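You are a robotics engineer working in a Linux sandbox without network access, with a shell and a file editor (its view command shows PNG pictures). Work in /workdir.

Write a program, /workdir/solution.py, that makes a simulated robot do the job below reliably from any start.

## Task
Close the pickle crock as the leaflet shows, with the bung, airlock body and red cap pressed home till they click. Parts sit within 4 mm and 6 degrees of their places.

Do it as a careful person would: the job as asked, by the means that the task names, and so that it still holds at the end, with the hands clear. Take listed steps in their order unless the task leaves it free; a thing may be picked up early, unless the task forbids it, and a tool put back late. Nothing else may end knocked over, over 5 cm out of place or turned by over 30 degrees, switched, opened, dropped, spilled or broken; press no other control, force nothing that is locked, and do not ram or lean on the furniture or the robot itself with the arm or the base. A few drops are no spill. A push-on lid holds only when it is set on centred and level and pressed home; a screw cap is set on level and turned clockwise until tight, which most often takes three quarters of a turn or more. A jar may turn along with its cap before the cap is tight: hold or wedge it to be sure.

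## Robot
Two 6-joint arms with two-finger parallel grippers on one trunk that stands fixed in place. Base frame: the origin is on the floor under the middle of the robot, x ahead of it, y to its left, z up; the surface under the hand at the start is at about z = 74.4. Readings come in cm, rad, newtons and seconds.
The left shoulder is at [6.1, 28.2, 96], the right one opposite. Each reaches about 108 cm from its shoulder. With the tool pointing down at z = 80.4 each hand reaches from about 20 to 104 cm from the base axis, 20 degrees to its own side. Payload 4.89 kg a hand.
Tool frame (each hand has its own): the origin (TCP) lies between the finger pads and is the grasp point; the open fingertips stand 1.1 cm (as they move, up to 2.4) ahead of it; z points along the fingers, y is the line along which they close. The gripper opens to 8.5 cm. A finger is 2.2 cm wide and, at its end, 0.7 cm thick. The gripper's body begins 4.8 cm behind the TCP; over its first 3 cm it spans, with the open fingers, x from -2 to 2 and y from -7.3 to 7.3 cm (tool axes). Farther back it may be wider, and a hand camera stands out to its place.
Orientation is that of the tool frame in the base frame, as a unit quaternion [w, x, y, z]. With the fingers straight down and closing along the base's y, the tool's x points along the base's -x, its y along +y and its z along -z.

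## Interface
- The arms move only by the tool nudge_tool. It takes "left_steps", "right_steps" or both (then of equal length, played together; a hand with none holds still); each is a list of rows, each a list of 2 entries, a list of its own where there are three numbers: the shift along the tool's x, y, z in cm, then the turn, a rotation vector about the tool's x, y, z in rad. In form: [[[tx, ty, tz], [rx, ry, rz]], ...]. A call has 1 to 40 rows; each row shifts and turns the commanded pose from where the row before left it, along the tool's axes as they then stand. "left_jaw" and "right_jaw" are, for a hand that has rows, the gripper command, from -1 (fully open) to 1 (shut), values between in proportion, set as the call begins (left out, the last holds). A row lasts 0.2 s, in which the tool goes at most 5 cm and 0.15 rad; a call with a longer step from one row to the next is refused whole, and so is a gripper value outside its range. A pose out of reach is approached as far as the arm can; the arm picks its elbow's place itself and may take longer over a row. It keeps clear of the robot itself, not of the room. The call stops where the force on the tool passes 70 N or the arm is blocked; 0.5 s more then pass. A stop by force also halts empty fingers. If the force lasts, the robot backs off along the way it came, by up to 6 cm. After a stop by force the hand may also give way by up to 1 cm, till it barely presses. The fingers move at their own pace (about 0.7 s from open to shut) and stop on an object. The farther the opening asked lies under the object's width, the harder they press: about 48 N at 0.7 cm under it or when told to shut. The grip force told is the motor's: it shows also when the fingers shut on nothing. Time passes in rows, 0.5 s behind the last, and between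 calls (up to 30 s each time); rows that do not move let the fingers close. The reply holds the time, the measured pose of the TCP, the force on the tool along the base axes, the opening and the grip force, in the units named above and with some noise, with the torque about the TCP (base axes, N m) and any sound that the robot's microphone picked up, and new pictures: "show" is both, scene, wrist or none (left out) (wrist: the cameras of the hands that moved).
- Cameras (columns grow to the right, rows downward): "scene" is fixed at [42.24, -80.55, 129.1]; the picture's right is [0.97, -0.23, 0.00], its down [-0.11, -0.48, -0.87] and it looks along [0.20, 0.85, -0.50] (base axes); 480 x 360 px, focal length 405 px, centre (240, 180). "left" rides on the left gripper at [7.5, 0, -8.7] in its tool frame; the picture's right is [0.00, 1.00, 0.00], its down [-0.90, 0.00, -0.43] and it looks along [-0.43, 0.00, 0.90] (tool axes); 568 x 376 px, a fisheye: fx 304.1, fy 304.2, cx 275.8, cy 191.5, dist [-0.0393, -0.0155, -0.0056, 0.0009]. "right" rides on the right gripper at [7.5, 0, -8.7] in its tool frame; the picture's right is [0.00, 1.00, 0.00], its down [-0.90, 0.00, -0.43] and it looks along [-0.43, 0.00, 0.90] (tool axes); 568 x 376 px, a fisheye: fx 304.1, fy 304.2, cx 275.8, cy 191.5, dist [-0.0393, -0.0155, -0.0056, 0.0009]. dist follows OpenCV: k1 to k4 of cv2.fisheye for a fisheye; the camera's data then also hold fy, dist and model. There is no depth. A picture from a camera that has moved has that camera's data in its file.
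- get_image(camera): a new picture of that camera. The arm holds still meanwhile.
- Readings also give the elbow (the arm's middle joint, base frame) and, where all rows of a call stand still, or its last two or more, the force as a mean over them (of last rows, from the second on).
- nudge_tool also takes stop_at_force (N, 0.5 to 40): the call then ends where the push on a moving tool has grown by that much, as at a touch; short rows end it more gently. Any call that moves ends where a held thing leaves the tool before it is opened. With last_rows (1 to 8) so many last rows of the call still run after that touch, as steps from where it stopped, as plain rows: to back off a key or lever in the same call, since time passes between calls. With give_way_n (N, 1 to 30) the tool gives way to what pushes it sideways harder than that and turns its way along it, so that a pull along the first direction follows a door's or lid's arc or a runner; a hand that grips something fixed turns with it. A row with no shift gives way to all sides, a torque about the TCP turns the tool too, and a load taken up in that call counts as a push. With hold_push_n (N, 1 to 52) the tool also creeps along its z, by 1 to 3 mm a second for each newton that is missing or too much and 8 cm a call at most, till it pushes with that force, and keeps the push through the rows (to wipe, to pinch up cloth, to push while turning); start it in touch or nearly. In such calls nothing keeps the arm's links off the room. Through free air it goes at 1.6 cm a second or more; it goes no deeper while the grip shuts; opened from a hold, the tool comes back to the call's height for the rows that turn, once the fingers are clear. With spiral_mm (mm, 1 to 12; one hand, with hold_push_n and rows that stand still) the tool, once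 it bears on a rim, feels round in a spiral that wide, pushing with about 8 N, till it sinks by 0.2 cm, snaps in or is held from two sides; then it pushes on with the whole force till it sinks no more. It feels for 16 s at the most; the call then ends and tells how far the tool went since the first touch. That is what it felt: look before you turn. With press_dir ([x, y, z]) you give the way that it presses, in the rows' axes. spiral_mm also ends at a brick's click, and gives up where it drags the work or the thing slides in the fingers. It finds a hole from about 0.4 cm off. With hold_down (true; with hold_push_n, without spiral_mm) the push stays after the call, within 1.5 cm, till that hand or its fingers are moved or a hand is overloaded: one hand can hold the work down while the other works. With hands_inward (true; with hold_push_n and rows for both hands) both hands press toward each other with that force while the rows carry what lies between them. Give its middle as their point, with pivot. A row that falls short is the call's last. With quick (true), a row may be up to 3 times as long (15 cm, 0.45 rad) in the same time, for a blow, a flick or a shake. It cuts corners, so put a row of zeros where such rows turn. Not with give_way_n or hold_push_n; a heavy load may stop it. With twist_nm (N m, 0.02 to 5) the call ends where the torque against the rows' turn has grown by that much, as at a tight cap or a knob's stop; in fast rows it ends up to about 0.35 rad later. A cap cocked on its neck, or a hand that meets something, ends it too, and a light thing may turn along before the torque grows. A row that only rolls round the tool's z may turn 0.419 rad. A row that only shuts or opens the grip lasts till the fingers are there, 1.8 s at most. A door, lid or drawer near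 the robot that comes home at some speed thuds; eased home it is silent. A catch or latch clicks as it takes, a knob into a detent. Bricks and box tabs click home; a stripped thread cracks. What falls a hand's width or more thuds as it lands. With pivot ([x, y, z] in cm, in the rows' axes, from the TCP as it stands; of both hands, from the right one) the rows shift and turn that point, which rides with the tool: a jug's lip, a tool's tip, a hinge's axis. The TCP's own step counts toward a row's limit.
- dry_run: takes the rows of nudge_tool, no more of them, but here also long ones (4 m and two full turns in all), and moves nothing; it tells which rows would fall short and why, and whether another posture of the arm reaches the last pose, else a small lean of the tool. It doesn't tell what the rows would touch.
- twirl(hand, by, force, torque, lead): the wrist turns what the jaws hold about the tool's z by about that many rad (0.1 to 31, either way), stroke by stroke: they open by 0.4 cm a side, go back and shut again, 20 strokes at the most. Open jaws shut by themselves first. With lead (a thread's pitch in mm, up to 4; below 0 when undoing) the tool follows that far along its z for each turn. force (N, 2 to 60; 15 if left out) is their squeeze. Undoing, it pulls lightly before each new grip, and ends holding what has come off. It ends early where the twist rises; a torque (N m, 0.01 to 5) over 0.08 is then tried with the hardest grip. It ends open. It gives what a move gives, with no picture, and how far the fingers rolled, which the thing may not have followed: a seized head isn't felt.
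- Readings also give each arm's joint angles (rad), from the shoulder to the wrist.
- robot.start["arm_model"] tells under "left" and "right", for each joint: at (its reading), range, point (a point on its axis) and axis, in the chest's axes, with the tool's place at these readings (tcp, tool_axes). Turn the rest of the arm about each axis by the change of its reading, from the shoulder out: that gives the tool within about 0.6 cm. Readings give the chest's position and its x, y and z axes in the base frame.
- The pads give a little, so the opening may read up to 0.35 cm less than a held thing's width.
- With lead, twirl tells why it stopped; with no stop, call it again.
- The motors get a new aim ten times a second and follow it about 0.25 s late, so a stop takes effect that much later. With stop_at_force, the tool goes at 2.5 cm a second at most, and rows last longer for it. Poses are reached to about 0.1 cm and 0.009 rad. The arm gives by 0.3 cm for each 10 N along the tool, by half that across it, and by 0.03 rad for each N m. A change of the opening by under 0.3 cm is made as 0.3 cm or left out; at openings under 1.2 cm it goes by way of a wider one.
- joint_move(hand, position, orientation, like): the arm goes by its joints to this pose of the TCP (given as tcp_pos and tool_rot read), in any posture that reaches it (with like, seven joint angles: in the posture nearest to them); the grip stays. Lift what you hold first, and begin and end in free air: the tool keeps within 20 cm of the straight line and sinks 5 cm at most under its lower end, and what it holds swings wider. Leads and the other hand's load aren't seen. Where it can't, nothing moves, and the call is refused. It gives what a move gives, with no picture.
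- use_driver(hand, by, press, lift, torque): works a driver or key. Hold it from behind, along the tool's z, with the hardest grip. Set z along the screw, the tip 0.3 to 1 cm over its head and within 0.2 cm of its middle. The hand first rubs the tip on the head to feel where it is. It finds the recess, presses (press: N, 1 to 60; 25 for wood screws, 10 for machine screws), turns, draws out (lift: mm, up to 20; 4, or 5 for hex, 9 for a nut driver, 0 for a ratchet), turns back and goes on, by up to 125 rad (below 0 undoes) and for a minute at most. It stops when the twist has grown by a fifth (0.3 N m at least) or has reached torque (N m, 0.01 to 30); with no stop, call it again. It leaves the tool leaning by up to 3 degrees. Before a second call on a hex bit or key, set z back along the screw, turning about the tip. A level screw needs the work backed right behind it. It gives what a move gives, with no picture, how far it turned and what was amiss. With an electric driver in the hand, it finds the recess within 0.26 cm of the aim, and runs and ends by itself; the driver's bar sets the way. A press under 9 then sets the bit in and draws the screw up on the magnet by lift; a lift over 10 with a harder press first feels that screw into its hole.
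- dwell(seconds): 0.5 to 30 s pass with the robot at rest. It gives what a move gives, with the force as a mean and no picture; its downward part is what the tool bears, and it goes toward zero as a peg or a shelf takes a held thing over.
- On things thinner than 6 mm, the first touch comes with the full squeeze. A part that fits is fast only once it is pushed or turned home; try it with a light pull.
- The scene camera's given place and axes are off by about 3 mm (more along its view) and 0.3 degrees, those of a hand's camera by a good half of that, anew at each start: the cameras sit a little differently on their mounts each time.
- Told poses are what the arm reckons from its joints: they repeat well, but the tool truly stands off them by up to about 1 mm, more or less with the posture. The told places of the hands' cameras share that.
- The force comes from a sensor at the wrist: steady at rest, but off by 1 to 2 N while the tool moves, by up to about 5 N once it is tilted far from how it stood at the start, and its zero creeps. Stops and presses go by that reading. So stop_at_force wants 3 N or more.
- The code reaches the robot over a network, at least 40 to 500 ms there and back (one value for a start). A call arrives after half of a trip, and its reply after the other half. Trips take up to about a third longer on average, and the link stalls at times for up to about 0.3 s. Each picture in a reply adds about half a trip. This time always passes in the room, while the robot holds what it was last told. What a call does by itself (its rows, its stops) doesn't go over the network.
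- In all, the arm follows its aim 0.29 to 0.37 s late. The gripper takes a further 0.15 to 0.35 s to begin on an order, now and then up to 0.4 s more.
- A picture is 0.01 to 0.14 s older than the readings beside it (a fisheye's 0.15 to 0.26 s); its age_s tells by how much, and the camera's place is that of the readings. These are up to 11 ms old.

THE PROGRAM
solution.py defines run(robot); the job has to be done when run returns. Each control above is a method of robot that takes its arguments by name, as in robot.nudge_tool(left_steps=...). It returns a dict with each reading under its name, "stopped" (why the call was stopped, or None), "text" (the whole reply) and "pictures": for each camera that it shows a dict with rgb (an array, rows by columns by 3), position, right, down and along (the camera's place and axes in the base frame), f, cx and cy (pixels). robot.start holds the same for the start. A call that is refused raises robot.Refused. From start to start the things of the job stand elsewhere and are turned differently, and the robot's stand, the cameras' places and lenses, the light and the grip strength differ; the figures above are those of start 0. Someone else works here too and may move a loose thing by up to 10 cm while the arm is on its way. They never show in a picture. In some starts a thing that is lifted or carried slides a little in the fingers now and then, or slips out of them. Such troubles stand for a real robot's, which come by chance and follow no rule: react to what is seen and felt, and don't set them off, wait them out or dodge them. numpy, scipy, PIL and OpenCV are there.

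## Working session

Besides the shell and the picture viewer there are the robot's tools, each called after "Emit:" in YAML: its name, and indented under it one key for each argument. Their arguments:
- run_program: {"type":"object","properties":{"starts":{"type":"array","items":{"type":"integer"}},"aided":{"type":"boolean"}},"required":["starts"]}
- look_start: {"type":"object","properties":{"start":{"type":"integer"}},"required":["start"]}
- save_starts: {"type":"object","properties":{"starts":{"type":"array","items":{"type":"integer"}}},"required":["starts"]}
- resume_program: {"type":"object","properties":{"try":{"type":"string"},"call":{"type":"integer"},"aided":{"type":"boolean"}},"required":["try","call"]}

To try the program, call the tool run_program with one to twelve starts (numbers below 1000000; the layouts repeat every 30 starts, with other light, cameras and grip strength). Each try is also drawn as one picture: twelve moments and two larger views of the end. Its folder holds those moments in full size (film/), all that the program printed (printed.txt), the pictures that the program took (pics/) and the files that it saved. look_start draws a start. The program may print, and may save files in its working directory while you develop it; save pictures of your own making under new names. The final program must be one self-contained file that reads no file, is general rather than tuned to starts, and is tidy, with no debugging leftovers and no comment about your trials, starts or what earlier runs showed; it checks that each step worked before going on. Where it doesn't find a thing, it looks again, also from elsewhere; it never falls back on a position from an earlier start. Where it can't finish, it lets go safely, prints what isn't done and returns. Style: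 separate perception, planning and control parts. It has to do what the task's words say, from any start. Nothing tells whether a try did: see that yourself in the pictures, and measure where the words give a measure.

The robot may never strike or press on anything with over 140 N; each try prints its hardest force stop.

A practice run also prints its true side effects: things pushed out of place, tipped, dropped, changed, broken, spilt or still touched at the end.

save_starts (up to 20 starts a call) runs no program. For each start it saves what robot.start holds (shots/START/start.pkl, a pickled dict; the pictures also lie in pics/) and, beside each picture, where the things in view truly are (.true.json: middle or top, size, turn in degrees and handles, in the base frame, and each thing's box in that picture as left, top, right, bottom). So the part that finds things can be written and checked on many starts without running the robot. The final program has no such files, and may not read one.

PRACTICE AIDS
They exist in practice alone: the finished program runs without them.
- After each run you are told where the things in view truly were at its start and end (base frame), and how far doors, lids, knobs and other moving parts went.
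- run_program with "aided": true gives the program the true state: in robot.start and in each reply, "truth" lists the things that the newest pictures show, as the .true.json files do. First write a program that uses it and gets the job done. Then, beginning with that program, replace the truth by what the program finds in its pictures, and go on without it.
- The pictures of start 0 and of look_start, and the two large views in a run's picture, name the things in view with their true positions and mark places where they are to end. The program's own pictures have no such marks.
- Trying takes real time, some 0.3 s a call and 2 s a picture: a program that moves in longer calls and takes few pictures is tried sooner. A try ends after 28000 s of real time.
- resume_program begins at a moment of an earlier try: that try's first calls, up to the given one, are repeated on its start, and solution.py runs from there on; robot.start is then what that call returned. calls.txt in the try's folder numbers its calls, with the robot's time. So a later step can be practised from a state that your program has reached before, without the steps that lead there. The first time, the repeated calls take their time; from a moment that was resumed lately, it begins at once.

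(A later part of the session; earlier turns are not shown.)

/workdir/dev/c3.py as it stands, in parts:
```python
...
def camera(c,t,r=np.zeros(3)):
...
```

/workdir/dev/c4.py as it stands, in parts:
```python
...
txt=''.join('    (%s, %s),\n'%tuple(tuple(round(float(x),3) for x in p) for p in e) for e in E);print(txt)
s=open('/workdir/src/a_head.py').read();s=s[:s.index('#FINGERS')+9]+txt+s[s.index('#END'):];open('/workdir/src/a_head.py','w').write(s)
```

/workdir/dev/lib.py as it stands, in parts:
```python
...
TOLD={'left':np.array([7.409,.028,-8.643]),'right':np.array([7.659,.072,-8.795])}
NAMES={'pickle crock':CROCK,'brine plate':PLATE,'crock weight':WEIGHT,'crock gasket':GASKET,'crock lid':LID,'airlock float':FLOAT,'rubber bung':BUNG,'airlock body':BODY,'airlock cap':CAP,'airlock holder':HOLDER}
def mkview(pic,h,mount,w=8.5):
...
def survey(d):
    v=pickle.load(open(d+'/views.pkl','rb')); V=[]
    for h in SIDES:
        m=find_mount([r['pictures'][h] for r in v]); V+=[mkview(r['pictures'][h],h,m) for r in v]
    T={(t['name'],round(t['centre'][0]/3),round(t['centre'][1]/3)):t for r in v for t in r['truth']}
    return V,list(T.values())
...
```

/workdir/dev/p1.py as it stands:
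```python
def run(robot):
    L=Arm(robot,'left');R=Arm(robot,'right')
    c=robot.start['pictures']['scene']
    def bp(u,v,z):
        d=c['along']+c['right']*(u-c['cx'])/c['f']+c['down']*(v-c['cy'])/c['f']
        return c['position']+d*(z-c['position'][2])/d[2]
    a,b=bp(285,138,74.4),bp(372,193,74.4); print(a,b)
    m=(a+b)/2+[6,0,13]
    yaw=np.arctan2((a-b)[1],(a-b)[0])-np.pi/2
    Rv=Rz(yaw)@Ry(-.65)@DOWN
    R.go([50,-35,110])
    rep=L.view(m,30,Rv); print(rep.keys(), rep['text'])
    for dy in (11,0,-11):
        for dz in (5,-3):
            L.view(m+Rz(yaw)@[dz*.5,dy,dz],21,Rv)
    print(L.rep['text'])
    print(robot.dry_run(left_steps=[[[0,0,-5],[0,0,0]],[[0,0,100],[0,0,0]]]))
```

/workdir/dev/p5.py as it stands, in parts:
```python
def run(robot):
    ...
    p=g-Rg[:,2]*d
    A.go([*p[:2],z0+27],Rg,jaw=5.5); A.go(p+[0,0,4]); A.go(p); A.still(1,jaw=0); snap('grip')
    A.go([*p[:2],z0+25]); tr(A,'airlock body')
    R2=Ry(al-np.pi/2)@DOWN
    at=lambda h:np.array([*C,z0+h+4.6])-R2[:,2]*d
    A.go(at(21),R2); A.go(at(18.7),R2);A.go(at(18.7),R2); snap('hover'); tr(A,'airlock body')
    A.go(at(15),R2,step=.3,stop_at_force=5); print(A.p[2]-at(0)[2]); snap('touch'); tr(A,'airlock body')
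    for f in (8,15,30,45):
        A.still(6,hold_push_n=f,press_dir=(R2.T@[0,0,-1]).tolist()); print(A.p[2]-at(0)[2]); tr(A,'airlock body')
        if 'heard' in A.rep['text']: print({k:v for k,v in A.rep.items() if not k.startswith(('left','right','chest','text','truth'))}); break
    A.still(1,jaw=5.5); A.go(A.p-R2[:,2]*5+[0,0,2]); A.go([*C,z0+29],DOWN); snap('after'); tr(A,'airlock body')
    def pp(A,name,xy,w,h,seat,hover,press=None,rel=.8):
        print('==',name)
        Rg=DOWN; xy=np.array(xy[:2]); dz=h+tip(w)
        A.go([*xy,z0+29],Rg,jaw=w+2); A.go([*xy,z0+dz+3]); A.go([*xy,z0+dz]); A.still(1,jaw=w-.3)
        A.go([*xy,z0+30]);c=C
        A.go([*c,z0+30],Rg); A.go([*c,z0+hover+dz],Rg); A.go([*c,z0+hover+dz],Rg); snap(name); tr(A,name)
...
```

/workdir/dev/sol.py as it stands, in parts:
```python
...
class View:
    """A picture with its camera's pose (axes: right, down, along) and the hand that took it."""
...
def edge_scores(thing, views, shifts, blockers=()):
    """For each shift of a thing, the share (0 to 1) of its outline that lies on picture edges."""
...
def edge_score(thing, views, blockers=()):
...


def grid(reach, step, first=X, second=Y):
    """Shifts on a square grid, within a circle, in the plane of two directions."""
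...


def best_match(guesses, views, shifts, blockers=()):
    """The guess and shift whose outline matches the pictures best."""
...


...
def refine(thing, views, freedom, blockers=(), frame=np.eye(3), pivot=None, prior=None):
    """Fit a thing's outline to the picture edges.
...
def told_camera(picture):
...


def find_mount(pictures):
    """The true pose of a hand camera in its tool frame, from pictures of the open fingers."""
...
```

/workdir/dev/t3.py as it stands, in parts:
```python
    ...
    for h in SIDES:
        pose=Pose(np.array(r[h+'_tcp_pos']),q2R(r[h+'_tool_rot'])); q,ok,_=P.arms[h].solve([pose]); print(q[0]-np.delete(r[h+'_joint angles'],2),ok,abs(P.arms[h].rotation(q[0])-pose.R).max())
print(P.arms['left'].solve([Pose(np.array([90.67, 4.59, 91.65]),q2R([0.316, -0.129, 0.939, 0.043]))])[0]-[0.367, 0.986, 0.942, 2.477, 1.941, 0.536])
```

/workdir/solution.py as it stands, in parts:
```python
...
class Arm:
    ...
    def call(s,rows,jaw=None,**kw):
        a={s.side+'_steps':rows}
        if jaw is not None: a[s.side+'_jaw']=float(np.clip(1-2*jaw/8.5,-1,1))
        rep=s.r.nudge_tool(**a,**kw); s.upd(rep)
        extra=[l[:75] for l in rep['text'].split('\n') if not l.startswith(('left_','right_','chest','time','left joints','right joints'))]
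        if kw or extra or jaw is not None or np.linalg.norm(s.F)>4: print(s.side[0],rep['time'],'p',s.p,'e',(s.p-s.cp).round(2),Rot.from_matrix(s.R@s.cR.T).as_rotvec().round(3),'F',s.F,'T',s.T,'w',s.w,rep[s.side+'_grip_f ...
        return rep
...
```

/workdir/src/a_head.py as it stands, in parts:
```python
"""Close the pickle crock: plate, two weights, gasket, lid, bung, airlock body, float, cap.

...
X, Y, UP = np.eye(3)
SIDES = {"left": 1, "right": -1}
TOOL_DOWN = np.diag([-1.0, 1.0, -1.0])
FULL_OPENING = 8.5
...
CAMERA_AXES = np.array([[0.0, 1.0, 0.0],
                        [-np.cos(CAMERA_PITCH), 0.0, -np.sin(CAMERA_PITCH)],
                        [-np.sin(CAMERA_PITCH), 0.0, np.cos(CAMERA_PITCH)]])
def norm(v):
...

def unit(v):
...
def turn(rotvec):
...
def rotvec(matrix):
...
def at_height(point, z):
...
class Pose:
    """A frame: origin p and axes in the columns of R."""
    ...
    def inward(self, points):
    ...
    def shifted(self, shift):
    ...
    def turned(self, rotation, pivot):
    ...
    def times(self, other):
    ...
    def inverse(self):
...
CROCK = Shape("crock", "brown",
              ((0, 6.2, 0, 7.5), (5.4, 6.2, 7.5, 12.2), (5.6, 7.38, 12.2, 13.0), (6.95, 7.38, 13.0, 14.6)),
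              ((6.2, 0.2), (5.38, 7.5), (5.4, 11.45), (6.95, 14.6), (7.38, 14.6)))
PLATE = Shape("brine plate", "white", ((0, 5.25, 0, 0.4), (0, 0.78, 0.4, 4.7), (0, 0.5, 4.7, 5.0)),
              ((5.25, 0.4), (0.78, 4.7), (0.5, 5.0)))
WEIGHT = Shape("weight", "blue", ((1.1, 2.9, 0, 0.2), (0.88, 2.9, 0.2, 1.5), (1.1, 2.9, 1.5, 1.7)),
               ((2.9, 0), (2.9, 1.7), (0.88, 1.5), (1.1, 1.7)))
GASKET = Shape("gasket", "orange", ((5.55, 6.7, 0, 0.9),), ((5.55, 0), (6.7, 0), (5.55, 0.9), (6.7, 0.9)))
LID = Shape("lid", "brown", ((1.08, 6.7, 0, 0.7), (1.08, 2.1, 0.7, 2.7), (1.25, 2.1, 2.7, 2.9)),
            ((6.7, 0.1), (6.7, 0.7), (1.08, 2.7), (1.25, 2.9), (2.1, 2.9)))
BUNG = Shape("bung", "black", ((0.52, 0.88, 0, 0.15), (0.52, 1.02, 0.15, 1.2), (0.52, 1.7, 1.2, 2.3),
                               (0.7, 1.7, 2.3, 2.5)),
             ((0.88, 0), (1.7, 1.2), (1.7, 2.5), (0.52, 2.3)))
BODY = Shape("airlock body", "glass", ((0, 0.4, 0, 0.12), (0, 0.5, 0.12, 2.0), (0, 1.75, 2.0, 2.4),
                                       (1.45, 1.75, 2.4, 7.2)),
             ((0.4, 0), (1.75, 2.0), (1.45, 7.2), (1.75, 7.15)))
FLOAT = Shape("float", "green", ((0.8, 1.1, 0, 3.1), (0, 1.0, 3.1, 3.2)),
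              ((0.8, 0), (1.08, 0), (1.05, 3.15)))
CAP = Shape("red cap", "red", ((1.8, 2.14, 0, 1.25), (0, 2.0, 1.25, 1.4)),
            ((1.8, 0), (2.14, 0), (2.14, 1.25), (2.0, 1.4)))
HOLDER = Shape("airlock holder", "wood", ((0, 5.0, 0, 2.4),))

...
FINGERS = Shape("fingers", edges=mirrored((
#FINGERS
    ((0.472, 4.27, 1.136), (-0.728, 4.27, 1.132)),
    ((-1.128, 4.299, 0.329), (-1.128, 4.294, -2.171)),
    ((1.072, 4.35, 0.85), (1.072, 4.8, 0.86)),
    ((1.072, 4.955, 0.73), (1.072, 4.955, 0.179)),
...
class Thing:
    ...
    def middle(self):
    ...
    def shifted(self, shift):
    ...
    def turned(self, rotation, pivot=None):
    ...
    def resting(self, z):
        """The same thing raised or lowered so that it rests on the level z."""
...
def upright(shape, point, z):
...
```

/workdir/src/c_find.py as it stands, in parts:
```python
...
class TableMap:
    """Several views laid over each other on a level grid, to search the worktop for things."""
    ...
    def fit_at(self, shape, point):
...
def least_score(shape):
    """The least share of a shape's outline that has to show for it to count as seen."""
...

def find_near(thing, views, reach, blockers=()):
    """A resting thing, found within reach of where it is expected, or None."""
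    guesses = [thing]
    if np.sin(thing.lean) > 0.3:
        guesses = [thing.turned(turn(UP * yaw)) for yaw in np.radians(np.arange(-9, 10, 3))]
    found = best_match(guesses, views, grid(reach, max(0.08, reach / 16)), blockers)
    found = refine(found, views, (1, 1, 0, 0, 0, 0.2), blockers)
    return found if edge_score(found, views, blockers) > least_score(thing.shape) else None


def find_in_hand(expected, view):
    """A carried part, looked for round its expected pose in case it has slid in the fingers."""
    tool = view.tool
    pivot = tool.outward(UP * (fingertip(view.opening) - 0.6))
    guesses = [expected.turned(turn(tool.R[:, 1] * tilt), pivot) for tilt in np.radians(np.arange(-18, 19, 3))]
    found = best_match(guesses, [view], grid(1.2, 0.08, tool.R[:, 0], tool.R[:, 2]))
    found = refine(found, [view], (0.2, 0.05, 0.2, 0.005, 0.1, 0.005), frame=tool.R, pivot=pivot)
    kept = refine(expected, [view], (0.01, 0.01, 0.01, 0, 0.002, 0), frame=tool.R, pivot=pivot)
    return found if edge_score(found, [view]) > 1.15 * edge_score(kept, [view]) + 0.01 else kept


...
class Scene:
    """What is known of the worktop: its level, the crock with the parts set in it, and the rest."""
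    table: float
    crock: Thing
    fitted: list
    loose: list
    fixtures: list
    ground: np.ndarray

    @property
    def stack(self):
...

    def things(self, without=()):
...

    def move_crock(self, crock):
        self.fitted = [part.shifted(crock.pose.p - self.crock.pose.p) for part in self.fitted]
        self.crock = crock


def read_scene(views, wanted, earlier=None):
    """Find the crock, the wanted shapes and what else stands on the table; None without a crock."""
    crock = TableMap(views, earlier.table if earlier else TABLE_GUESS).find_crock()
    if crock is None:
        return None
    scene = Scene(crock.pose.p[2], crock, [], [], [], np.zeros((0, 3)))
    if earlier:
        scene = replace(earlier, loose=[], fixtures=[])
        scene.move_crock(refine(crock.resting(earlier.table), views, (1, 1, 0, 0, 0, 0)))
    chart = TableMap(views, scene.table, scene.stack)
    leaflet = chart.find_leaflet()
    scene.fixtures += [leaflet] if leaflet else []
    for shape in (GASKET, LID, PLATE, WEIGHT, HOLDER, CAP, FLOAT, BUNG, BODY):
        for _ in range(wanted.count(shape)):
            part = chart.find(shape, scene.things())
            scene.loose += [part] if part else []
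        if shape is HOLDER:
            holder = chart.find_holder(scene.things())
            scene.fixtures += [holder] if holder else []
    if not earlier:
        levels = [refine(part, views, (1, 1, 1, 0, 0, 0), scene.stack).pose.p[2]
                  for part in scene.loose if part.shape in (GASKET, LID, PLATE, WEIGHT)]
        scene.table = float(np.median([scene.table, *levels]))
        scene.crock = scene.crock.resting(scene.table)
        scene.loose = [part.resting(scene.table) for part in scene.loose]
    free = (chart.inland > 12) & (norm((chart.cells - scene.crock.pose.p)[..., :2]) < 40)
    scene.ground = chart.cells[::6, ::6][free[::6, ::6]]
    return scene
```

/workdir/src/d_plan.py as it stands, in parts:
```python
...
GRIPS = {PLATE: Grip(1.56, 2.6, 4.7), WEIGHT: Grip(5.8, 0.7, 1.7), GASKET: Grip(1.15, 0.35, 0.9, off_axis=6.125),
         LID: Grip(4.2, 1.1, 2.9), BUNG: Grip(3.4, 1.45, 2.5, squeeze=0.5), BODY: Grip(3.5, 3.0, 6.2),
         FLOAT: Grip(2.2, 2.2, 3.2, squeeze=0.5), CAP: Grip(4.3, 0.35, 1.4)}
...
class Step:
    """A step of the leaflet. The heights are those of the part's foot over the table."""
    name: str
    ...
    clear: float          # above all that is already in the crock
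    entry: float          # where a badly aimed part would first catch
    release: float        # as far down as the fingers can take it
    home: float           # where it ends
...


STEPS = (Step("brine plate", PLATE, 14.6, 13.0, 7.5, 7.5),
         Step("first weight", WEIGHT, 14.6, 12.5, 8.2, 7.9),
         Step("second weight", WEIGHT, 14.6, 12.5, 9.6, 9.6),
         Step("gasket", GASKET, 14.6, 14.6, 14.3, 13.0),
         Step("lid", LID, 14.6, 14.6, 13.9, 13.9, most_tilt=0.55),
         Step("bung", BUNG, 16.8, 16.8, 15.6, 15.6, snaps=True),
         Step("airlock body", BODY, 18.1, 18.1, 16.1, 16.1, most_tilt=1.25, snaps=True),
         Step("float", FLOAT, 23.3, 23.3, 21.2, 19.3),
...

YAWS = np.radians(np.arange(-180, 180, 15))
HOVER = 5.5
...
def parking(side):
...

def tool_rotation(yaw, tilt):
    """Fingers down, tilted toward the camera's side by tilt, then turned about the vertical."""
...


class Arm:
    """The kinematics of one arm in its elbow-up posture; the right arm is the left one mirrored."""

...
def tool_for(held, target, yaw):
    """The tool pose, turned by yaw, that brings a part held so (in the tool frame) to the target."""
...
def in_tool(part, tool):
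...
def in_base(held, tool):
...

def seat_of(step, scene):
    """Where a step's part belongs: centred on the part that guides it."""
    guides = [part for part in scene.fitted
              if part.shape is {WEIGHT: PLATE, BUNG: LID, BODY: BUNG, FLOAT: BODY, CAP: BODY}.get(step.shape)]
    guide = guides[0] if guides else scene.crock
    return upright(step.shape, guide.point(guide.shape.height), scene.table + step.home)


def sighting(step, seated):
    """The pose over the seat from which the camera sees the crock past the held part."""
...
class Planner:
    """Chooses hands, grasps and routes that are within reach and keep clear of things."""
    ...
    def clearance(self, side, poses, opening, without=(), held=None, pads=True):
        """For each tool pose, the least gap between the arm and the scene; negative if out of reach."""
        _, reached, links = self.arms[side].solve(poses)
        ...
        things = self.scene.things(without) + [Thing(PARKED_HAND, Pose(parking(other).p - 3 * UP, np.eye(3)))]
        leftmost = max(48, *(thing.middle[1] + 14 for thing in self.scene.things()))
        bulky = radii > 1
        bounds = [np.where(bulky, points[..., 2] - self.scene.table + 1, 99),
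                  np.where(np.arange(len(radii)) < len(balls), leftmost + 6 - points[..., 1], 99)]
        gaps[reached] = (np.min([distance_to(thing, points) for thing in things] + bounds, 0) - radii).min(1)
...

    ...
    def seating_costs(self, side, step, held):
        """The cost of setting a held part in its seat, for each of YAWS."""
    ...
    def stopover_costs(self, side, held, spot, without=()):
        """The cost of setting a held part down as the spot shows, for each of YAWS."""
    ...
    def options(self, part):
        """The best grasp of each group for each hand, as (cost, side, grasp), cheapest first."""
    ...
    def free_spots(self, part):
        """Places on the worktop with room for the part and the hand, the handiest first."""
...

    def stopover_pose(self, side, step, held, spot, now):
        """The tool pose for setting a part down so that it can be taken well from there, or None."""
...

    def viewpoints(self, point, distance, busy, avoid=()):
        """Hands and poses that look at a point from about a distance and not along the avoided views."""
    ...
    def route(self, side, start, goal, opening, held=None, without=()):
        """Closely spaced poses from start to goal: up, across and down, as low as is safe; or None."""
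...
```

```bash
cd /workdir && python - <<'E'
import re
def sub(f,a,b,n=1):
    s=open(f).read(); assert s.count(a)>=1,(f,a); open(f,'w').write(s.replace(a,b) if n==0 else s.replace(a,b,n))
sub('src/a_head.py','#FINGERS\n',''); sub('src/a_head.py','#END\n','')
f='src/c_find.py'
sub(f,"    ground: np.ndarray\n","    ground: np.ndarray = None     # places well inside the worktop's edge\n    left_limit: float = 54.0      # the hands keep within this y, short of the wall\n")
sub(f,"scene = Scene(crock.pose.p[2], crock, [], [], [], np.zeros((0, 3)))","scene = Scene(crock.pose.p[2], crock, [], [], [])")
sub(f,"    scene.ground = chart.cells[::6, ::6][free[::6, ::6]]\n","    scene.ground = chart.cells[::6, ::6][free[::6, ::6]]\n    scene.left_limit = max([scene.left_limit] + [part.middle[1] + 20 for part in scene.loose])\n")
f='src/d_plan.py'
sub(f,"        leftmost = max(48, *(thing.middle[1] + 14 for thing in self.scene.things()))\n","")
sub(f,"leftmost + 6 - points[..., 1]","self.scene.left_limit - points[..., 1]")
sub(f,"    entry: float          # where a badly aimed part would first catch\n","    entered: float        # below all that a badly aimed part could catch on\n")
s=open(f).read()
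a=s.index('STEPS = (');b=s.index('YAWS =')
s=s[:a]+'''STEPS = (Step("brine plate", PLATE, 14.6, 8.1, 7.5, 7.5),
         Step("first weight", WEIGHT, 14.6, 8.9, 8.0, 7.9),
         Step("second weight", WEIGHT, 14.6, 10.3, 9.6, 9.6),
         Step("gasket", GASKET, 14.6, 14.6, 14.2, 13.0),
         Step("lid", LID, 14.6, 14.35, 13.9, 13.9, most_tilt=0.55),
         Step("bung", BUNG, 16.8, 16.7, 15.6, 15.6, snaps=True),
         Step("airlock body", BODY, 18.1, 17.2, 16.1, 16.1, most_tilt=1.1, snaps=True),
         Step("float", FLOAT, 23.3, 21.8, 21.1, 19.3),
         Step("red cap", CAP, 23.3, 23.0, 22.45, 22.45, snaps=True))

'''+s[b:]
s=s.replace('''def seat_of(step, scene):
    """Where a step's part belongs: centred on the part that guides it."""
    guides = [part for part in scene.fitted
              if part.shape is {WEIGHT: PLATE, BUNG: LID, BODY: BUNG, FLOAT: BODY, CAP: BODY}.get(step.shape)]
    guide = guides[0] if guides else scene.crock
    return''','''def squared_up(held):
    """A part in the tool frame as it sits once the pads have closed on it."""
    held = held.turned(turn(np.cross(held.pose.axis, unit(held.pose.axis * [1, 0, 1]))))
    return held.shifted(Y * (np.copysign(GRIPS[held.shape].off_axis, held.middle[1]) - held.middle[1]))


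def guide_of(step, scene):
    """The thing that a step's part goes into or onto."""
    return next((part for part in scene.fitted if part.shape is GUIDES.get(step.shape)), scene.crock)


def seat_of(step, scene):
    guide = guide_of(step, scene)
    return''')
s=s.replace("YAWS = np","GUIDES = {WEIGHT: PLATE, BUNG: LID, BODY: BUNG, FLOAT: BODY, CAP: BODY}\nYAWS = np",1)
s=s.replace('''def tool_rotation(yaw, tilt):''','''def survey_stations(side):
    """High poses from which a hand's camera covers its half of the worktop."""
    return [Pose(np.array([x, y * SIDES[side], 108.0]), TOOL_DOWN) for x, y in ((72, 42), (72, 14), (46, 14), (46, 42))]


def tool_rotation(yaw, tilt):''')
open(f,'w').write(s)
E
cat > src/e_control.py <<'E'


# ======================================================================================
# Control: moving a hand, gripping, feeling and pressing
# ======================================================================================

STILL = [[0.0, 0.0, 0.0], [0.0, 0.0, 0.0]]
MOST_ROWS = 40
LONGEST_SHIFT, LONGEST_TURN = 4.2, 0.145
TOUCH_FORCE = 5.0
PRESS_FORCES = (15.0, 28.0, 40.0, 52.0)
ARM_STIFFNESS = 19.4


class Mishap(Exception):
    """Something did not go as planned, so the job has to look again."""


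def jaw_for(opening):
    return float(np.clip(1 - 2 * opening / FULL_OPENING, -1, 1))


def rows_needed(start, goal, shift=LONGEST_SHIFT):
    return int(max(norm(goal.p - start.p) / shift, norm(rotvec(start.R.T @ goal.R)) / LONGEST_TURN)) + 1


def between(start, goal, share):
    return Pose(start.p + share * (goal.p - start.p), start.R @ turn(share * rotvec(start.R.T @ goal.R)))


def straight(start, goal, count):
    return [between(start, goal, (k + 1) / count) for k in range(count)]


class Hand:
    """One arm with its readings, its commanded pose (aim) and the part it holds (in the tool frame)."""

    def __init__(self, robot, side):
        self.robot, self.side = robot, side
        self.mount = None
        self.held = None
        self.readings = 0
        self.read(robot.start)

    def read(self, reply, in_touch=False):
        """Take in a reply. The commanded pose is not told: it is averaged from poses reached in free air."""
        w, x, y, z = reply[f"{self.side}_tool_rot"]
        self.pose = Pose(np.array(reply[f"{self.side}_tcp_pos"], float), Rotation.from_quat([x, y, z, w]).as_matrix())
        self.opening = reply[f"{self.side}_grip_width"]
        self.squeeze = reply[f"{self.side}_grip_force"]
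        if not in_touch:
            self.readings += 1
            self.aim = between(self.aim, self.pose, 1 / self.readings) if self.readings > 1 else self.pose

    def forget_aim(self):
        self.aim, self.readings = self.pose, 0

    def view(self, reply):
        picture = reply["pictures"][self.side]
        tool = Pose(np.array(reply[f"{self.side}_tcp_pos"], float), told_camera(picture).R @ CAMERA_AXES)
        return View(picture, tool.times(self.mount), tool, reply[f"{self.side}_grip_width"])

    def rows_through(self, poses):
        rows = []
        for pose in poses:
            rows.append([self.aim.inward(pose.p).tolist(), rotvec(self.aim.R.T @ pose.R).tolist()])
            self.aim = pose
        return rows

    def send(self, rows, opening=None, in_touch=False, **options):
        if opening is not None:
            options[f"{self.side}_jaw"] = jaw_for(opening)
        reply = self.robot.nudge_tool(**{f"{self.side}_steps": rows}, **options)
        self.read(reply, in_touch)
        if self.held and (not self.grips(self.held.shape) or "left the tool" in (reply["stopped"] or "")):
            name, self.held = self.held.shape.name, None
            self.forget_aim()
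            raise Mishap(f"the {name} slipped out of the fingers")
        return reply

    def check_arrival(self, reply):
        if reply["stopped"] or norm(self.pose.p - self.aim.p) > 0.6:
            self.forget_aim()
            raise Mishap(f"the {self.side} hand did not get where it was sent ({reply['stopped'] or 'fell short'})")

    def follow(self, poses, opening=None):
        """Go through closely spaced poses in free air, leaving out those that lie on the way anyhow."""
        kept = [self.aim]
        for pose, following in zip(poses, poses[1:]):
            detour = norm(pose.p - kept[-1].p) + norm(following.p - pose.p) - norm(following.p - kept[-1].p)
            if detour > 0.05 or rows_needed(kept[-1], following) > 1:
                kept += straight(kept[-1], pose, rows_needed(kept[-1], pose))
        kept += straight(kept[-1], poses[-1], rows_needed(kept[-1], poses[-1]))
        for first in range(1, len(kept), MOST_ROWS):
            self.check_arrival(self.send(self.rows_through(kept[first:first + MOST_ROWS]), opening))

    def move(self, goal, shift=1.5):
        self.check_arrival(self.send(self.rows_through(straight(self.aim, goal, rows_needed(self.aim, goal, shift)))))

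    def rise(self, distance):
        """Go straight up, gently at first. The first row also takes back what a press left in the aim."""
        here = Pose(at_height(self.aim.p, self.pose.p[2]), self.aim.R)
        heights = [h for h in (0.3, 0.8, *np.arange(1.6, distance, 1.5)) if h < distance] + [distance]
        self.check_arrival(self.send(self.rows_through([here.shifted(UP * height) for height in heights])))

    def lower(self, z):
        """Go straight down to a height, or until the hand bears on something; tells how far it fell short."""
        for _ in range(4):
            before = self.pose.p[2]
            goal = Pose(at_height(self.aim.p, z), self.aim.R)
            poses = straight(self.aim, goal, min(rows_needed(self.aim, goal, 0.35), MOST_ROWS))
            if not self.send(self.rows_through(poses), in_touch=True, stop_at_force=TOUCH_FORCE)["stopped"]:
                break
            self.aim, self.readings = Pose(at_height(goal.p, self.pose.p[2]), goal.R), min(self.readings, 2)
            if before - self.pose.p[2] < 0.1 or self.pose.p[2] - z < 0.9:
                break
        return self.pose.p[2] - z

    def look(self):
        """A view from this hand's camera and one from the fixed camera."""
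        reply = self.send([STILL] * 2, in_touch=True, show="both")
        fixed = reply["pictures"]["scene"]
        return self.view(reply), View(fixed, told_camera(fixed))

    def grips(self, shape):
        return self.squeeze > 4 and abs(self.opening - GRIPS[shape].width) < 0.45

    def take(self, part):
        """Close on a part that stands between the fingers."""
        grip, opening = GRIPS[part.shape], self.opening
        self.send([STILL] * 2, grip.width - grip.squeeze, in_touch=True)
        if not self.grips(part.shape):
            self.send([STILL], opening, in_touch=True)
            raise Mishap(f"the fingers did not get hold of the {part.shape.name}")
        self.held = squared_up(in_tool(part, self.pose))

    def let_go(self, gap):
        """Open by a gap; gives the part as it was left."""
        part, self.held = in_base(self.held, self.pose), None
        self.send([STILL] * 2, GRIPS[part.shape].width + gap, in_touch=True)
        return part

    def push(self, force, **options):
        """Press straight down; tells whether something clicked."""
        reply = self.send([STILL] * 8, in_touch=True, hold_push_n=force, press_dir=(-UP @ self.aim.R).tolist(),
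                          **options)
        self.aim, self.readings = Pose(self.pose.p - UP * force / ARM_STIFFNESS, self.aim.R), 0
        return "snap" in (reply.get("heard") or "")

    def press_home(self):
        """Press harder and harder until something clicks."""
        return any(self.push(force) for force in PRESS_FORCES)


def move_together(robot, hands, goals, **options):
    """Move both hands, open, on straight lines."""
    count = max(rows_needed(hand.aim, goal) for hand, goal in zip(hands, goals))
    for hand, goal in zip(hands, goals):
        options[f"{hand.side}_steps"] = hand.rows_through(straight(hand.aim, goal, count)) + [STILL] * 2
        options[f"{hand.side}_jaw"] = jaw_for(FULL_OPENING)
    reply = robot.nudge_tool(**options)
    for hand in hands:
        if reply["stopped"]:
            hand.forget_aim()
        hand.read(reply)
    return reply
E
cat > src/f_job.py <<'E'


# ======================================================================================
# The job: the leaflet's steps in their order, each checked and retried
# ======================================================================================

MOST_TRIES = 8


class Job:
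    """One hand works at a time while the other stays parked."""

    def __init__(self, robot):
        self.robot = robot
        self.hands = {side: Hand(robot, side) for side in SIDES}
        self.hand = self.hands["left"]
        self.planner = Planner(robot.start)
        self.scene = None
        self.steps = list(STEPS)

    # ---- getting about

    def travel(self, goal, opening=None):
        hand = self.hand
        poses = self.planner.route(hand.side, hand.aim, goal, max(opening or 0, hand.opening), hand.held)
        if poses is None:
            raise Mishap(f"the {hand.side} hand has no clear way")
        hand.follow(poses, opening)

    def park(self):
        self.travel(parking(self.hand.side))

    def change_hand(self, side):
        if side != self.hand.side:
            self.park()
            self.hand = self.hands[side]

    # ---- looking

    def survey(self, replies=()):
        """Look over the whole worktop with both hands, which start and end high up."""
        hands, replies = list(self.hands.values()), list(replies)
        for goals in zip(*(survey_stations(side) for side in SIDES)):
            replies.append(move_together(self.robot, hands, goals, show="wrist"))
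        move_together(self.robot, hands, [parking(side) for side in SIDES])
        for hand in hands:
            hand.mount = hand.mount or find_mount([reply["pictures"][hand.side] for reply in replies])
        views = [hand.view(reply) for hand in hands for reply in replies]
        scene = read_scene(views, [step.shape for step in self.steps], self.scene)
        if scene is None:
            raise Mishap("the crock is not to be seen")
        self.scene = self.planner.scene = scene

    def look(self):
        """A view from the working hand; on the side it notes whether the crock has been moved."""
        views = self.hand.look()
        self.scene.follow_crock(views, [in_base(self.hand.held, self.hand.pose)] if self.hand.held else [])
        return views[0]

    def look_at(self, point, distance, count):
        """Views of a point from several sides."""
        views = []
        for _ in range(count):
            for side, pose in self.planner.viewpoints(point, distance, self.hand.side, views)[:1]:
                self.change_hand(side)
                self.travel(pose, FULL_OPENING)
                views.append(self.look())
        return views

    def inspect(self, part):
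        """Look at a loose part closely, to tell how it lies."""
        scene = self.scene
        chart = TableMap(self.look_at(part.middle, 19, 2), scene.table, scene.stack)
        found, score = chart.fit_at(part.shape, at_height(part.middle, scene.table))
        if score < least_score(part.shape):
            raise Mishap(f"the {part.shape.name} is no longer where it was seen")
        return scene.update(part, found)

    def next_part(self, step, unsure):
        parts = [part for part in self.scene.loose if part.shape is step.shape]
        if not parts:
            raise Mishap(f"the {step.name} is not to be seen")
        part = min(parts, key=lambda part: norm(part.middle - self.hand.pose.p))
        return self.inspect(part) if unsure or part.lean > 0.1 else part

    # ---- handling

    def pick(self, part, transfer):
        self.change_hand(transfer.side)
        hand = self.hand
        self.travel(transfer.grasp.shifted(UP * HOVER), GRIPS[part.shape].width + 1.6)
        found = find_near(part, [self.look()], 1.2, self.scene.stack)
        if found is None:
            raise Mishap(f"the {part.shape.name} is no longer where it was seen")
        self.scene.update(part, found)
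        grasp = found.pose.times(part.pose.inverse()).times(transfer.grasp)
        hand.move(grasp.shifted(UP * (HOVER - 1.5)))
        try:
            if hand.lower(grasp.p[2]) > 0.4:
                raise Mishap(f"the fingers met something on their way to the {part.shape.name}")
            hand.take(found)
            self.scene.loose.remove(found)
        finally:
            hand.rise(HOVER)

    def set_down(self, step, spot):
        """Set the held part on the table."""
        hand = self.hand
        pose = self.planner.stopover_pose(hand.side, step, hand.held, spot, hand.pose)
        if pose is None:
            raise Mishap(f"there is no room to set the {step.name} down")
        self.travel(pose.shifted(UP * HOVER))
        self.check_hold(self.look())
        pose = tool_for(hand.held, spot, yaw_of(pose))
        hand.move(pose.shifted(UP * (HOVER - 1.5)))
        hand.lower(pose.p[2] - 0.6)
        self.scene.loose.append(hand.let_go(1.6).resting(self.scene.table))
        hand.rise(HOVER)

    def check_hold(self, view):
        """Note how the held part sits in the fingers now."""
        part = find_in_hand(in_base(self.hand.held, view.tool), view)
        self.hand.held = in_tool(part, view.tool)
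        return part

    def line_up(self, step):
        """Carry the held part over its seat and look at both; gives the tool pose that takes it home."""
        hand = self.hand
        for _ in range(4):
            costs = self.planner.seating_costs(hand.side, step, hand.held)
            if not np.isfinite(costs.min()):
                break
            yaw = YAWS[costs.argmin()]
            expected = tool_for(hand.held, seat_of(step, self.scene), yaw)
            self.travel(sighting(step, expected))
            view = self.look()
            seen = self.scene.refit(guide_of(step, self.scene), view, self.check_hold(view))
            seated = tool_for(hand.held, seat_of(step, self.scene), yaw)
            if seen and norm(seated.p - expected.p) < 1.0:
                return seated
        raise Mishap(f"the {step.name} could not be lined up with its seat")

    def set_in(self, step):
        """Lower the held part into its seat, feeling for the way in if it catches on an edge."""
        hand = self.hand
        for _ in range(3):
            seated = self.line_up(step)
            level = seated.p[2] - step.home
            hand.move(seated.shifted(UP * (step.clear - step.home + 1.2)))
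            hand.lower(level + step.release - 0.6)
            if hand.pose.p[2] > level + step.entered:
                hand.push(8.0, spiral_mm=5)
                hand.lower(level + step.release - 0.6)
            if hand.pose.p[2] < level + step.entered:
                return seated
            hand.rise(level + step.clear + 2 - hand.pose.p[2])
        raise Mishap(f"the {step.name} does not go in")

    def fit(self, step):
        hand = self.hand
        seated = self.set_in(step)
        clicked = step.snaps and hand.press_home()
        hand.let_go(0.5 if step.shape is WEIGHT else 0.9)
        above = sighting(step, seated).shifted(UP * 1.5)
        hand.rise(above.p[2] - hand.pose.p[2])
        hand.follow([above], FULL_OPENING)
        part = find_near(seat_of(step, self.scene), [self.look()], 0.4, self.scene.stack)
        if part is None:
            raise Mishap(f"the {step.name} is not in its seat")
        if step.snaps and not clicked:
            raise Mishap(f"the {step.name} did not click")
        self.scene.fitted.append(part)

    # ---- the course of the job

    def clear_away(self, step):
        """Set down what the working hand holds and park it."""
        if self.hand.held:
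            part = in_base(self.hand.held, self.hand.pose)
            self.set_down(step, self.planner.spare_spot(self.hand.side, part, self.hand.held))
        self.park()

    def do(self, step):
        """Carry out a step, with new tries after mishaps; tells whether it is done."""
        unsure = False
        for _ in range(MOST_TRIES):
            try:
                if self.scene is None:
                    self.survey([self.robot.start])
                elif unsure:
                    self.clear_away(step)
                    self.survey()
                part = self.next_part(step, unsure)
                unsure = False
                transfer = self.planner.transfer(part, step, self.hand.side)
                if transfer is None:
                    raise Mishap(f"neither hand can take the {step.name} where it lies")
                self.pick(part, transfer)
                if transfer.stopover:
                    self.set_down(step, transfer.stopover)
                else:
                    self.fit(step)
                    return True
            except Mishap as mishap:
                print(f"Looking again: {mishap}.")
                unsure = True
        return False

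    def run(self):
        while self.steps and self.do(self.steps[0]):
            self.steps.pop(0)
        try:
            if self.scene:
                self.clear_away(self.steps[0] if self.steps else None)
        except Mishap as mishap:
            print(f"Not cleared away: {mishap}.")
        if self.steps:
            print("Not done: " + ", ".join(step.name for step in self.steps) + ".")
        else:
            print("The crock is closed.")


def run(robot):
    Job(robot).run()
E
python - <<'E'
def sub(f,a,b):
    s=open(f).read(); assert s.count(a)==1,(f,a,s.count(a)); open(f,'w').write(s.replace(a,b))
f='/workdir/src/c_find.py'
sub(f,'''        self.crock = crock

''','''        self.crock = crock

    def update(self, part, found):
        self.loose = [found if thing is part else thing for thing in self.loose]
        self.fitted = [found if thing is part else thing for thing in self.fitted]
        return found

    def follow_crock(self, views, blockers):
        """Take over the crock's new place if the views show it clearly elsewhere."""
        blockers = self.fitted + blockers
        staying = edge_scores(self.crock, views, grid(0.6, 0.12), blockers).max()
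        if staying < 1.3 * least_score(CROCK):
            moved = best_match([self.crock.shifted(shift) for shift in grid(10.5, 3)], views, grid(2.2, 0.3), blockers[len(self.fitted):])
            moved = refine(moved, views, (1, 1, 0, 0, 0, 0))
            if edge_score(moved, views) > max(1.5 * staying, least_score(CROCK)):
                self.move_crock(moved)

    def refit(self, guide, view, held):
        """Measure the crock and one thing of its stack exactly; tells whether the crock was seen."""
        place = self.stack.index(guide)
        crock = find_near(self.crock, [view], 1.2, [*self.fitted, held])
        if crock:
            self.move_crock(crock)
        if crock and place:
            guide = self.stack[place]
            others = [thing for thing in self.stack if thing is not guide]
            self.update(guide, find_near(guide, [view], 0.3, [*others, held]) or guide)
        return crock is not None

''')
f='/workdir/src/d_plan.py'
sub(f,'''class Arm:''','''def yaw_of(tool):
    return np.arctan2(-tool.R[0, 1], tool.R[1, 1])


class Arm:''')
sub(f,'''    def stopover_pose(self''','''    def spare_spot(self, side, part, held):
        """Where a held part can be set aside."""
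        lean = np.pi / 2 if part.shape is BODY else 0.0
        spots = [upright(part.shape, place, 0).turned(turn(Y * lean)).resting(self.scene.table)
                 for place in self.free_spots(part)]
        return min(spots, key=lambda spot: self.stopover_costs(side, held, spot).min())

    def stopover_pose(self''')
E
cat > dev/wrap.py <<'E'


# ---------------- dev wrapper (never part of the final file) ----------------
import pickle as _pk, time as _tm, traceback as _tb
np.set_printoptions(suppress=True, precision=2, linewidth=200)
_N={'pickle crock':CROCK,'brine plate':PLATE,'crock weight':WEIGHT,'crock gasket':GASKET,'crock lid':LID,'airlock float':FLOAT,'rubber bung':BUNG,'airlock body':BODY,'airlock cap':CAP,'airlock holder':HOLDER}
_L=[]; _REC=[]; _S={'truth':[], 'n':0,'job':None}
def _log(*a): _L.append(' '.join(str(x) for x in a))
def _err(th):
    if th is None: return 'None'
    T=[t for t in _S['truth'] if _N.get(t['name']) is th.shape]
    s=f'{th.shape.name}@{th.middle} lean{np.degrees(th.lean):.0f}'
    if T:
        t=min(T,key=lambda t:norm(np.array(t['centre'])-th.middle)); s+=f" ERR{th.middle-t['centre']} truetilt{t['tilt']}"
    return s
def _raw(t): return t and (t.shape.name,t.pose.p,t.pose.R)
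class _Robot:
    def __init__(s,r): s.r=r; s.start=r.start; s.Refused=r.Refused
    def __getattr__(s,k): return getattr(s.r,k)
    def nudge_tool(s,**k):
        rep=s.r.nudge_tool(**k); _S['n']+=1
        if rep.get('truth') is not None: _S['truth']=rep['truth']
        who='>'.join(f.name for f in _tb.extract_stack()[:-1] if f.name not in('run','do','send','<module>','<genexpr>','w','main','_run') and 'solution' in f.filename)
        h='left' if 'left_steps' in k else 'right'
        o={a:(round(b,2) if isinstance(b,float) else b) for a,b in k.items() if a in('hold_push_n','spiral_mm')}
        _log(f"#{_S['n']} t{rep['time']} {h[0]} {who} n{len(k[h+'_steps'])}",o or '',rep[h+'_tcp_pos'],'F',rep[h+'_force'],'w',rep[h+'_grip_width'],rep[h+'_grip_force'],rep.get('heard') or '',(rep['stopped'] or '')[:60], 'REACH' if 'out of reach' in rep['text'] else '')
        if rep['pictures']:
            j=_S['job']; sc=j.scene
            _REC.append(dict(n=_S['n'],who=who,side=h,step=j.steps[0].name if j.steps else '',rep={a:({c:{e:f for e,f in d.items() if e!='rgb'} for c,d in b.items()} if a=='pictures' else b) for a,b in rep.items()},held=_raw(j.hand.held),
                stack=sc and [_raw(t) for t in sc.stack],loose=sc and [_raw(t) for t in sc.loose],fixtures=sc and [_raw(t) for t in sc.fixtures],table=sc and sc.table))
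        return rep
def _watch(name,fmt):
    f=globals()[name]
    def w(*a,**k):
        r=f(*a,**k); _log('   ',name,fmt(r,*a)); return r
    globals()[name]=w
_watch('find_near',lambda r,t,v,reach,b=():f'{_err(r)} '+(f'moved{r.middle-t.middle} sc{edge_score(r,v,b):.2f}' if r else f'expected {_err(t)}'))
_watch('find_in_hand',lambda r,t,v:f'{_err(r)} moved{(r.middle-t.middle)@v.tool.R} sc{edge_score(r,[v]):.2f}')
_watch('read_scene',lambda r,*a:r and f'table {r.table:.2f} '+'; '.join(f'{t.shape.name[-5:]}{t.middle[:2].round(1)}'+(f'L{np.degrees(t.lean):.0f}' if t.lean>.1 else '') for t in r.things()))
_print=print
def print(*a): _print(f"[#{_S['n']}]",*a); _log('!!!',*a)
def run(robot):
    j=_S['job']=Job(_Robot(robot)); t0=_tm.process_time()
    try: j.run()
    except Exception: print(_tb.format_exc())
    finally:
        _log('cpu',_tm.process_time()-t0)
        open('log.txt','w').write('\n'.join(_L)+'\n')
        _pk.dump(dict(rec=_REC,mounts={s:h.mount and (h.mount.p,h.mount.R) for s,h in j.hands.items()}),open('rec.pkl','wb'))
E
cat > build.sh <<'E'
#!/bin/bash
cd /workdir; cat src/*.py > solution.py; for f in "$@"; do cat dev/$f.py >> solution.py; done; python -c "import ast;ast.parse(open('/workdir/solution.py').read())"
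E
chmod +x build.sh; ./build.sh wrap; python -m pyflakes solution.py 2>&1 | head
```

```text
python3.13: No module named pyflakes
```

Emit:
run_program:
  starts: [0,1,4,13]
  aided: true

```text
start 0: the program ran to its end; ended at 496 s after 180 calls; force stops 0; side effects: none; picture: runs/009_start0/film.png
truly, at the start (base frame, cm): pickle crock middle [63.6, 4.4, 81.7], turned 102.0 degrees; brine plate middle [66.0, 39.9, 76.9], turned -27.0 degrees; crock weight middle [46.6, 9.5, 75.3], turned -165.0 degrees; crock weight middle [44.4, 37.7, 75.3], turned 55.0 degrees; crock gasket middle [77.9, 25.5, 74.9], turned -81.0 degrees; crock lid middle [80.6, -10.4, 75.9], turned 19.0 degrees; airlock float middle [91.5, -20.3, 76.0], turned 44.0 degrees; rubber bung middle [76.2, 2.9, 75.7], turned 62.0 degrees; airlock body middle [52.7, -16.5, 76.2], turned -142.0 degrees; airlock cap middle [64.7, -33.0, 75.1], turned 16.0 degrees; airlock holder middle [77.9, -25.9, 75.6], turned -79.0 degrees
truly, at the end (base frame, cm): pickle crock middle [63.6, 4.4, 81.7], turned 102.0 degrees; crock lid middle [63.8, 4.5, 89.8], turned 35.0 degrees; airlock float middle [91.5, -20.3, 76.0], turned 44.0 degrees; rubber bung middle [63.8, 4.5, 91.7], turned 45.0 degrees; airlock body middle [52.7, -16.5, 76.2], turned -142.0 degrees; airlock cap middle [64.7, -33.0, 75.1], turned 16.0 degrees
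[#39] Looking again: the weight slipped out of the fingers.
[#84] Looking again: the lid slipped out of the fingers.
[#139] Looking again: the bung did not click.
[#145] Looking again: the bung is not to be seen.
[#153] Looking again: the left hand did not get where it was sent (stopped in row 10 (left hand): the arm was blocked; the commanded pose is now the measured one).
[#160] Looking again: the left hand did not get where it was sent (stopped in row 9 (left hand): the arm was blocked; the commanded pose is now the measured one).
[#167] Looking again: the left hand did not get where it was sent (stopped in row 9 (left hand): the arm was blocked; the commanded pose is now the measured one).
[#173] Looking again: the bung is not to be seen.
[#179] Looking again: the bung is not to be seen.
[#180] Not done: bung, airlock body, float, red cap.

start 1: the program ran to its end; ended at 391 s after 141 calls; force stops 0; side effects: none; picture: runs/009_start1/film.png
truly, at the start (base frame, cm): pickle crock middle [82.8, 29.0, 81.3], turned -90.0 degrees; brine plate middle [59.7, 16.4, 76.5], turned 105.0 degrees; crock weight middle [66.3, 63.6, 74.8], turned 137.0 degrees; crock weight middle [48.3, 38.7, 74.8], turned -89.0 degrees; crock gasket middle [74.1, 48.8, 74.4], turned -75.0 degrees; crock lid middle [94.6, 12.2, 75.4], turned -70.0 degrees; airlock float middle [80.4, 5.4, 75.6], turned 178.0 degrees; rubber bung middle [95.1, 39.8, 75.2], turned -57.0 degrees; airlock body middle [72.4, 11.3, 75.7], turned -127.0 degrees; airlock cap middle [68.3, -11.1, 74.7], turned -180.0 degrees; airlock holder middle [87.7, -4.0, 75.2], turned -76.0 degrees
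truly, at the end (base frame, cm): pickle crock middle [82.8, 29.3, 81.3], turned -90.0 degrees; crock lid middle [82.8, 29.4, 89.3], turned -55.0 degrees; airlock float middle [80.4, 5.4, 75.6], turned 178.0 degrees; rubber bung middle [82.8, 29.4, 91.4], turned -43.0 degrees; airlock body middle [72.4, 11.3, 75.7], turned -126.0 degrees; airlock cap middle [68.3, -11.1, 74.7], turned -180.0 degrees
[#98] Looking again: the bung did not click.
[#104] Looking again: the bung is no longer where it was seen.
[#110] Looking again: the bung is not to be seen.
[#116] Looking again: the bung is no longer where it was seen.
[#122] Looking again: the bung is not to be seen.
[#128] Looking again: the bung is no longer where it was seen.
[#134] Looking again: the bung is not to be seen.
[#140] Looking again: the bung is no longer where it was seen.
[#141] Not done: bung, airlock body, float, red cap.

start 4: the program ran to its end; ended at 493 s after 171 calls; force stops 0; side effects: none; picture: runs/009_start4/film.png
truly, at the start (base frame, cm): pickle crock middle [66.9, -12.3, 80.8], turned -99.0 degrees; brine plate middle [58.9, 7.4, 76.0], turned 16.0 degrees; crock weight middle [89.8, 15.1, 74.4], turned 67.0 degrees; crock weight middle [67.0, 19.7, 74.4], turned 14.0 degrees; crock gasket middle [88.4, 1.4, 74.0], turned -101.0 degrees; crock lid middle [81.9, -46.3, 75.0], turned -5.0 degrees; airlock float middle [52.2, -12.5, 75.1], turned -23.0 degrees; rubber bung middle [55.0, -40.0, 74.8], turned 24.0 degrees; airlock body middle [77.4, -25.4, 75.3], turned 179.0 degrees; airlock cap middle [57.9, -25.9, 74.2], turned -18.0 degrees; airlock holder middle [68.0, -45.0, 74.7], turned -99.0 degrees
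truly, at the end (base frame, cm): pickle crock middle [66.9, -12.3, 80.8], turned -99.0 degrees; crock lid middle [66.9, -12.3, 88.9], turned 30.0 degrees; airlock float middle [52.2, -12.5, 75.1], turned -23.0 degrees; rubber bung middle [66.9, -12.3, 90.9], turned 56.0 degrees; airlock body middle [77.4, -25.4, 75.3], turned 179.0 degrees; airlock cap middle [57.9, -25.9, 74.2], turned -18.0 degrees
[#11] Looking again: the brine plate slipped out of the fingers.
[#70] Looking again: the fingers did not get hold of the gasket.
[#128] Looking again: the bung did not click.
[#134] Looking again: the bung is not to be seen.
[#140] Looking again: the bung is not to be seen.
[#146] Looking again: the bung is not to be seen.
[#152] Looking again: the bung is not to be seen.
[#158] Looking again: the bung is not to be seen.
[#164] Looking again: the bung is not to be seen.
[#170] Looking again: the bung is not to be seen.
[#171] Not done: bung, airlock body, float, red cap.

start 13: the program ran to its end; ended at 464 s after 154 calls; force stops 0; side effects: none; picture: runs/009_start13/film.png
truly, at the start (base frame, cm): pickle crock middle [55.3, 5.0, 82.1], turned -25.0 degrees; brine plate middle [64.7, 25.3, 77.3], turned -172.0 degrees; crock weight middle [72.3, 8.1, 75.7], turned 2.0 degrees; crock weight middle [94.9, 34.8, 75.7], turned 28.0 degrees; crock gasket middle [84.9, 19.7, 75.3], turned 164.0 degrees; crock lid middle [84.7, -0.1, 76.3], turned 150.0 degrees; airlock float middle [58.0, -32.1, 76.4], turned -130.0 degrees; rubber bung middle [58.9, -22.7, 76.1], turned 44.0 degrees; airlock body middle [59.9, -14.5, 76.6], turned -52.0 degrees; airlock cap middle [80.6, -17.1, 75.5], turned -27.0 degrees; airlock holder middle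 [66.8, -25.0, 76.0], turned -102.0 degrees
truly, at the end (base frame, cm): pickle crock middle [55.3, 5.0, 82.1], turned -25.0 degrees; crock lid middle [55.3, 5.0, 90.2], turned 135.0 degrees; airlock float middle [58.0, -32.1, 76.4], turned -130.0 degrees; rubber bung middle [55.4, 4.9, 92.4], turned 31.0 degrees; airlock body middle [59.9, -14.5, 76.6], turned -52.0 degrees; airlock cap middle [80.6, -17.1, 75.5], turned -27.0 degrees
[#12] Looking again: the fingers did not get hold of the brine plate.
[#111] Looking again: the bung did not click.
[#117] Looking again: the bung is not to be seen.
[#123] Looking again: the bung is not to be seen.
[#129] Looking again: the bung is not to be seen.
[#135] Looking again: the bung is not to be seen.
[#141] Looking again: the bung is not to be seen.
[#147] Looking again: the bung is not to be seen.
[#153] Looking again: the bung is not to be seen.
[#154] Not done: bung, airlock body, float, red cap.
```

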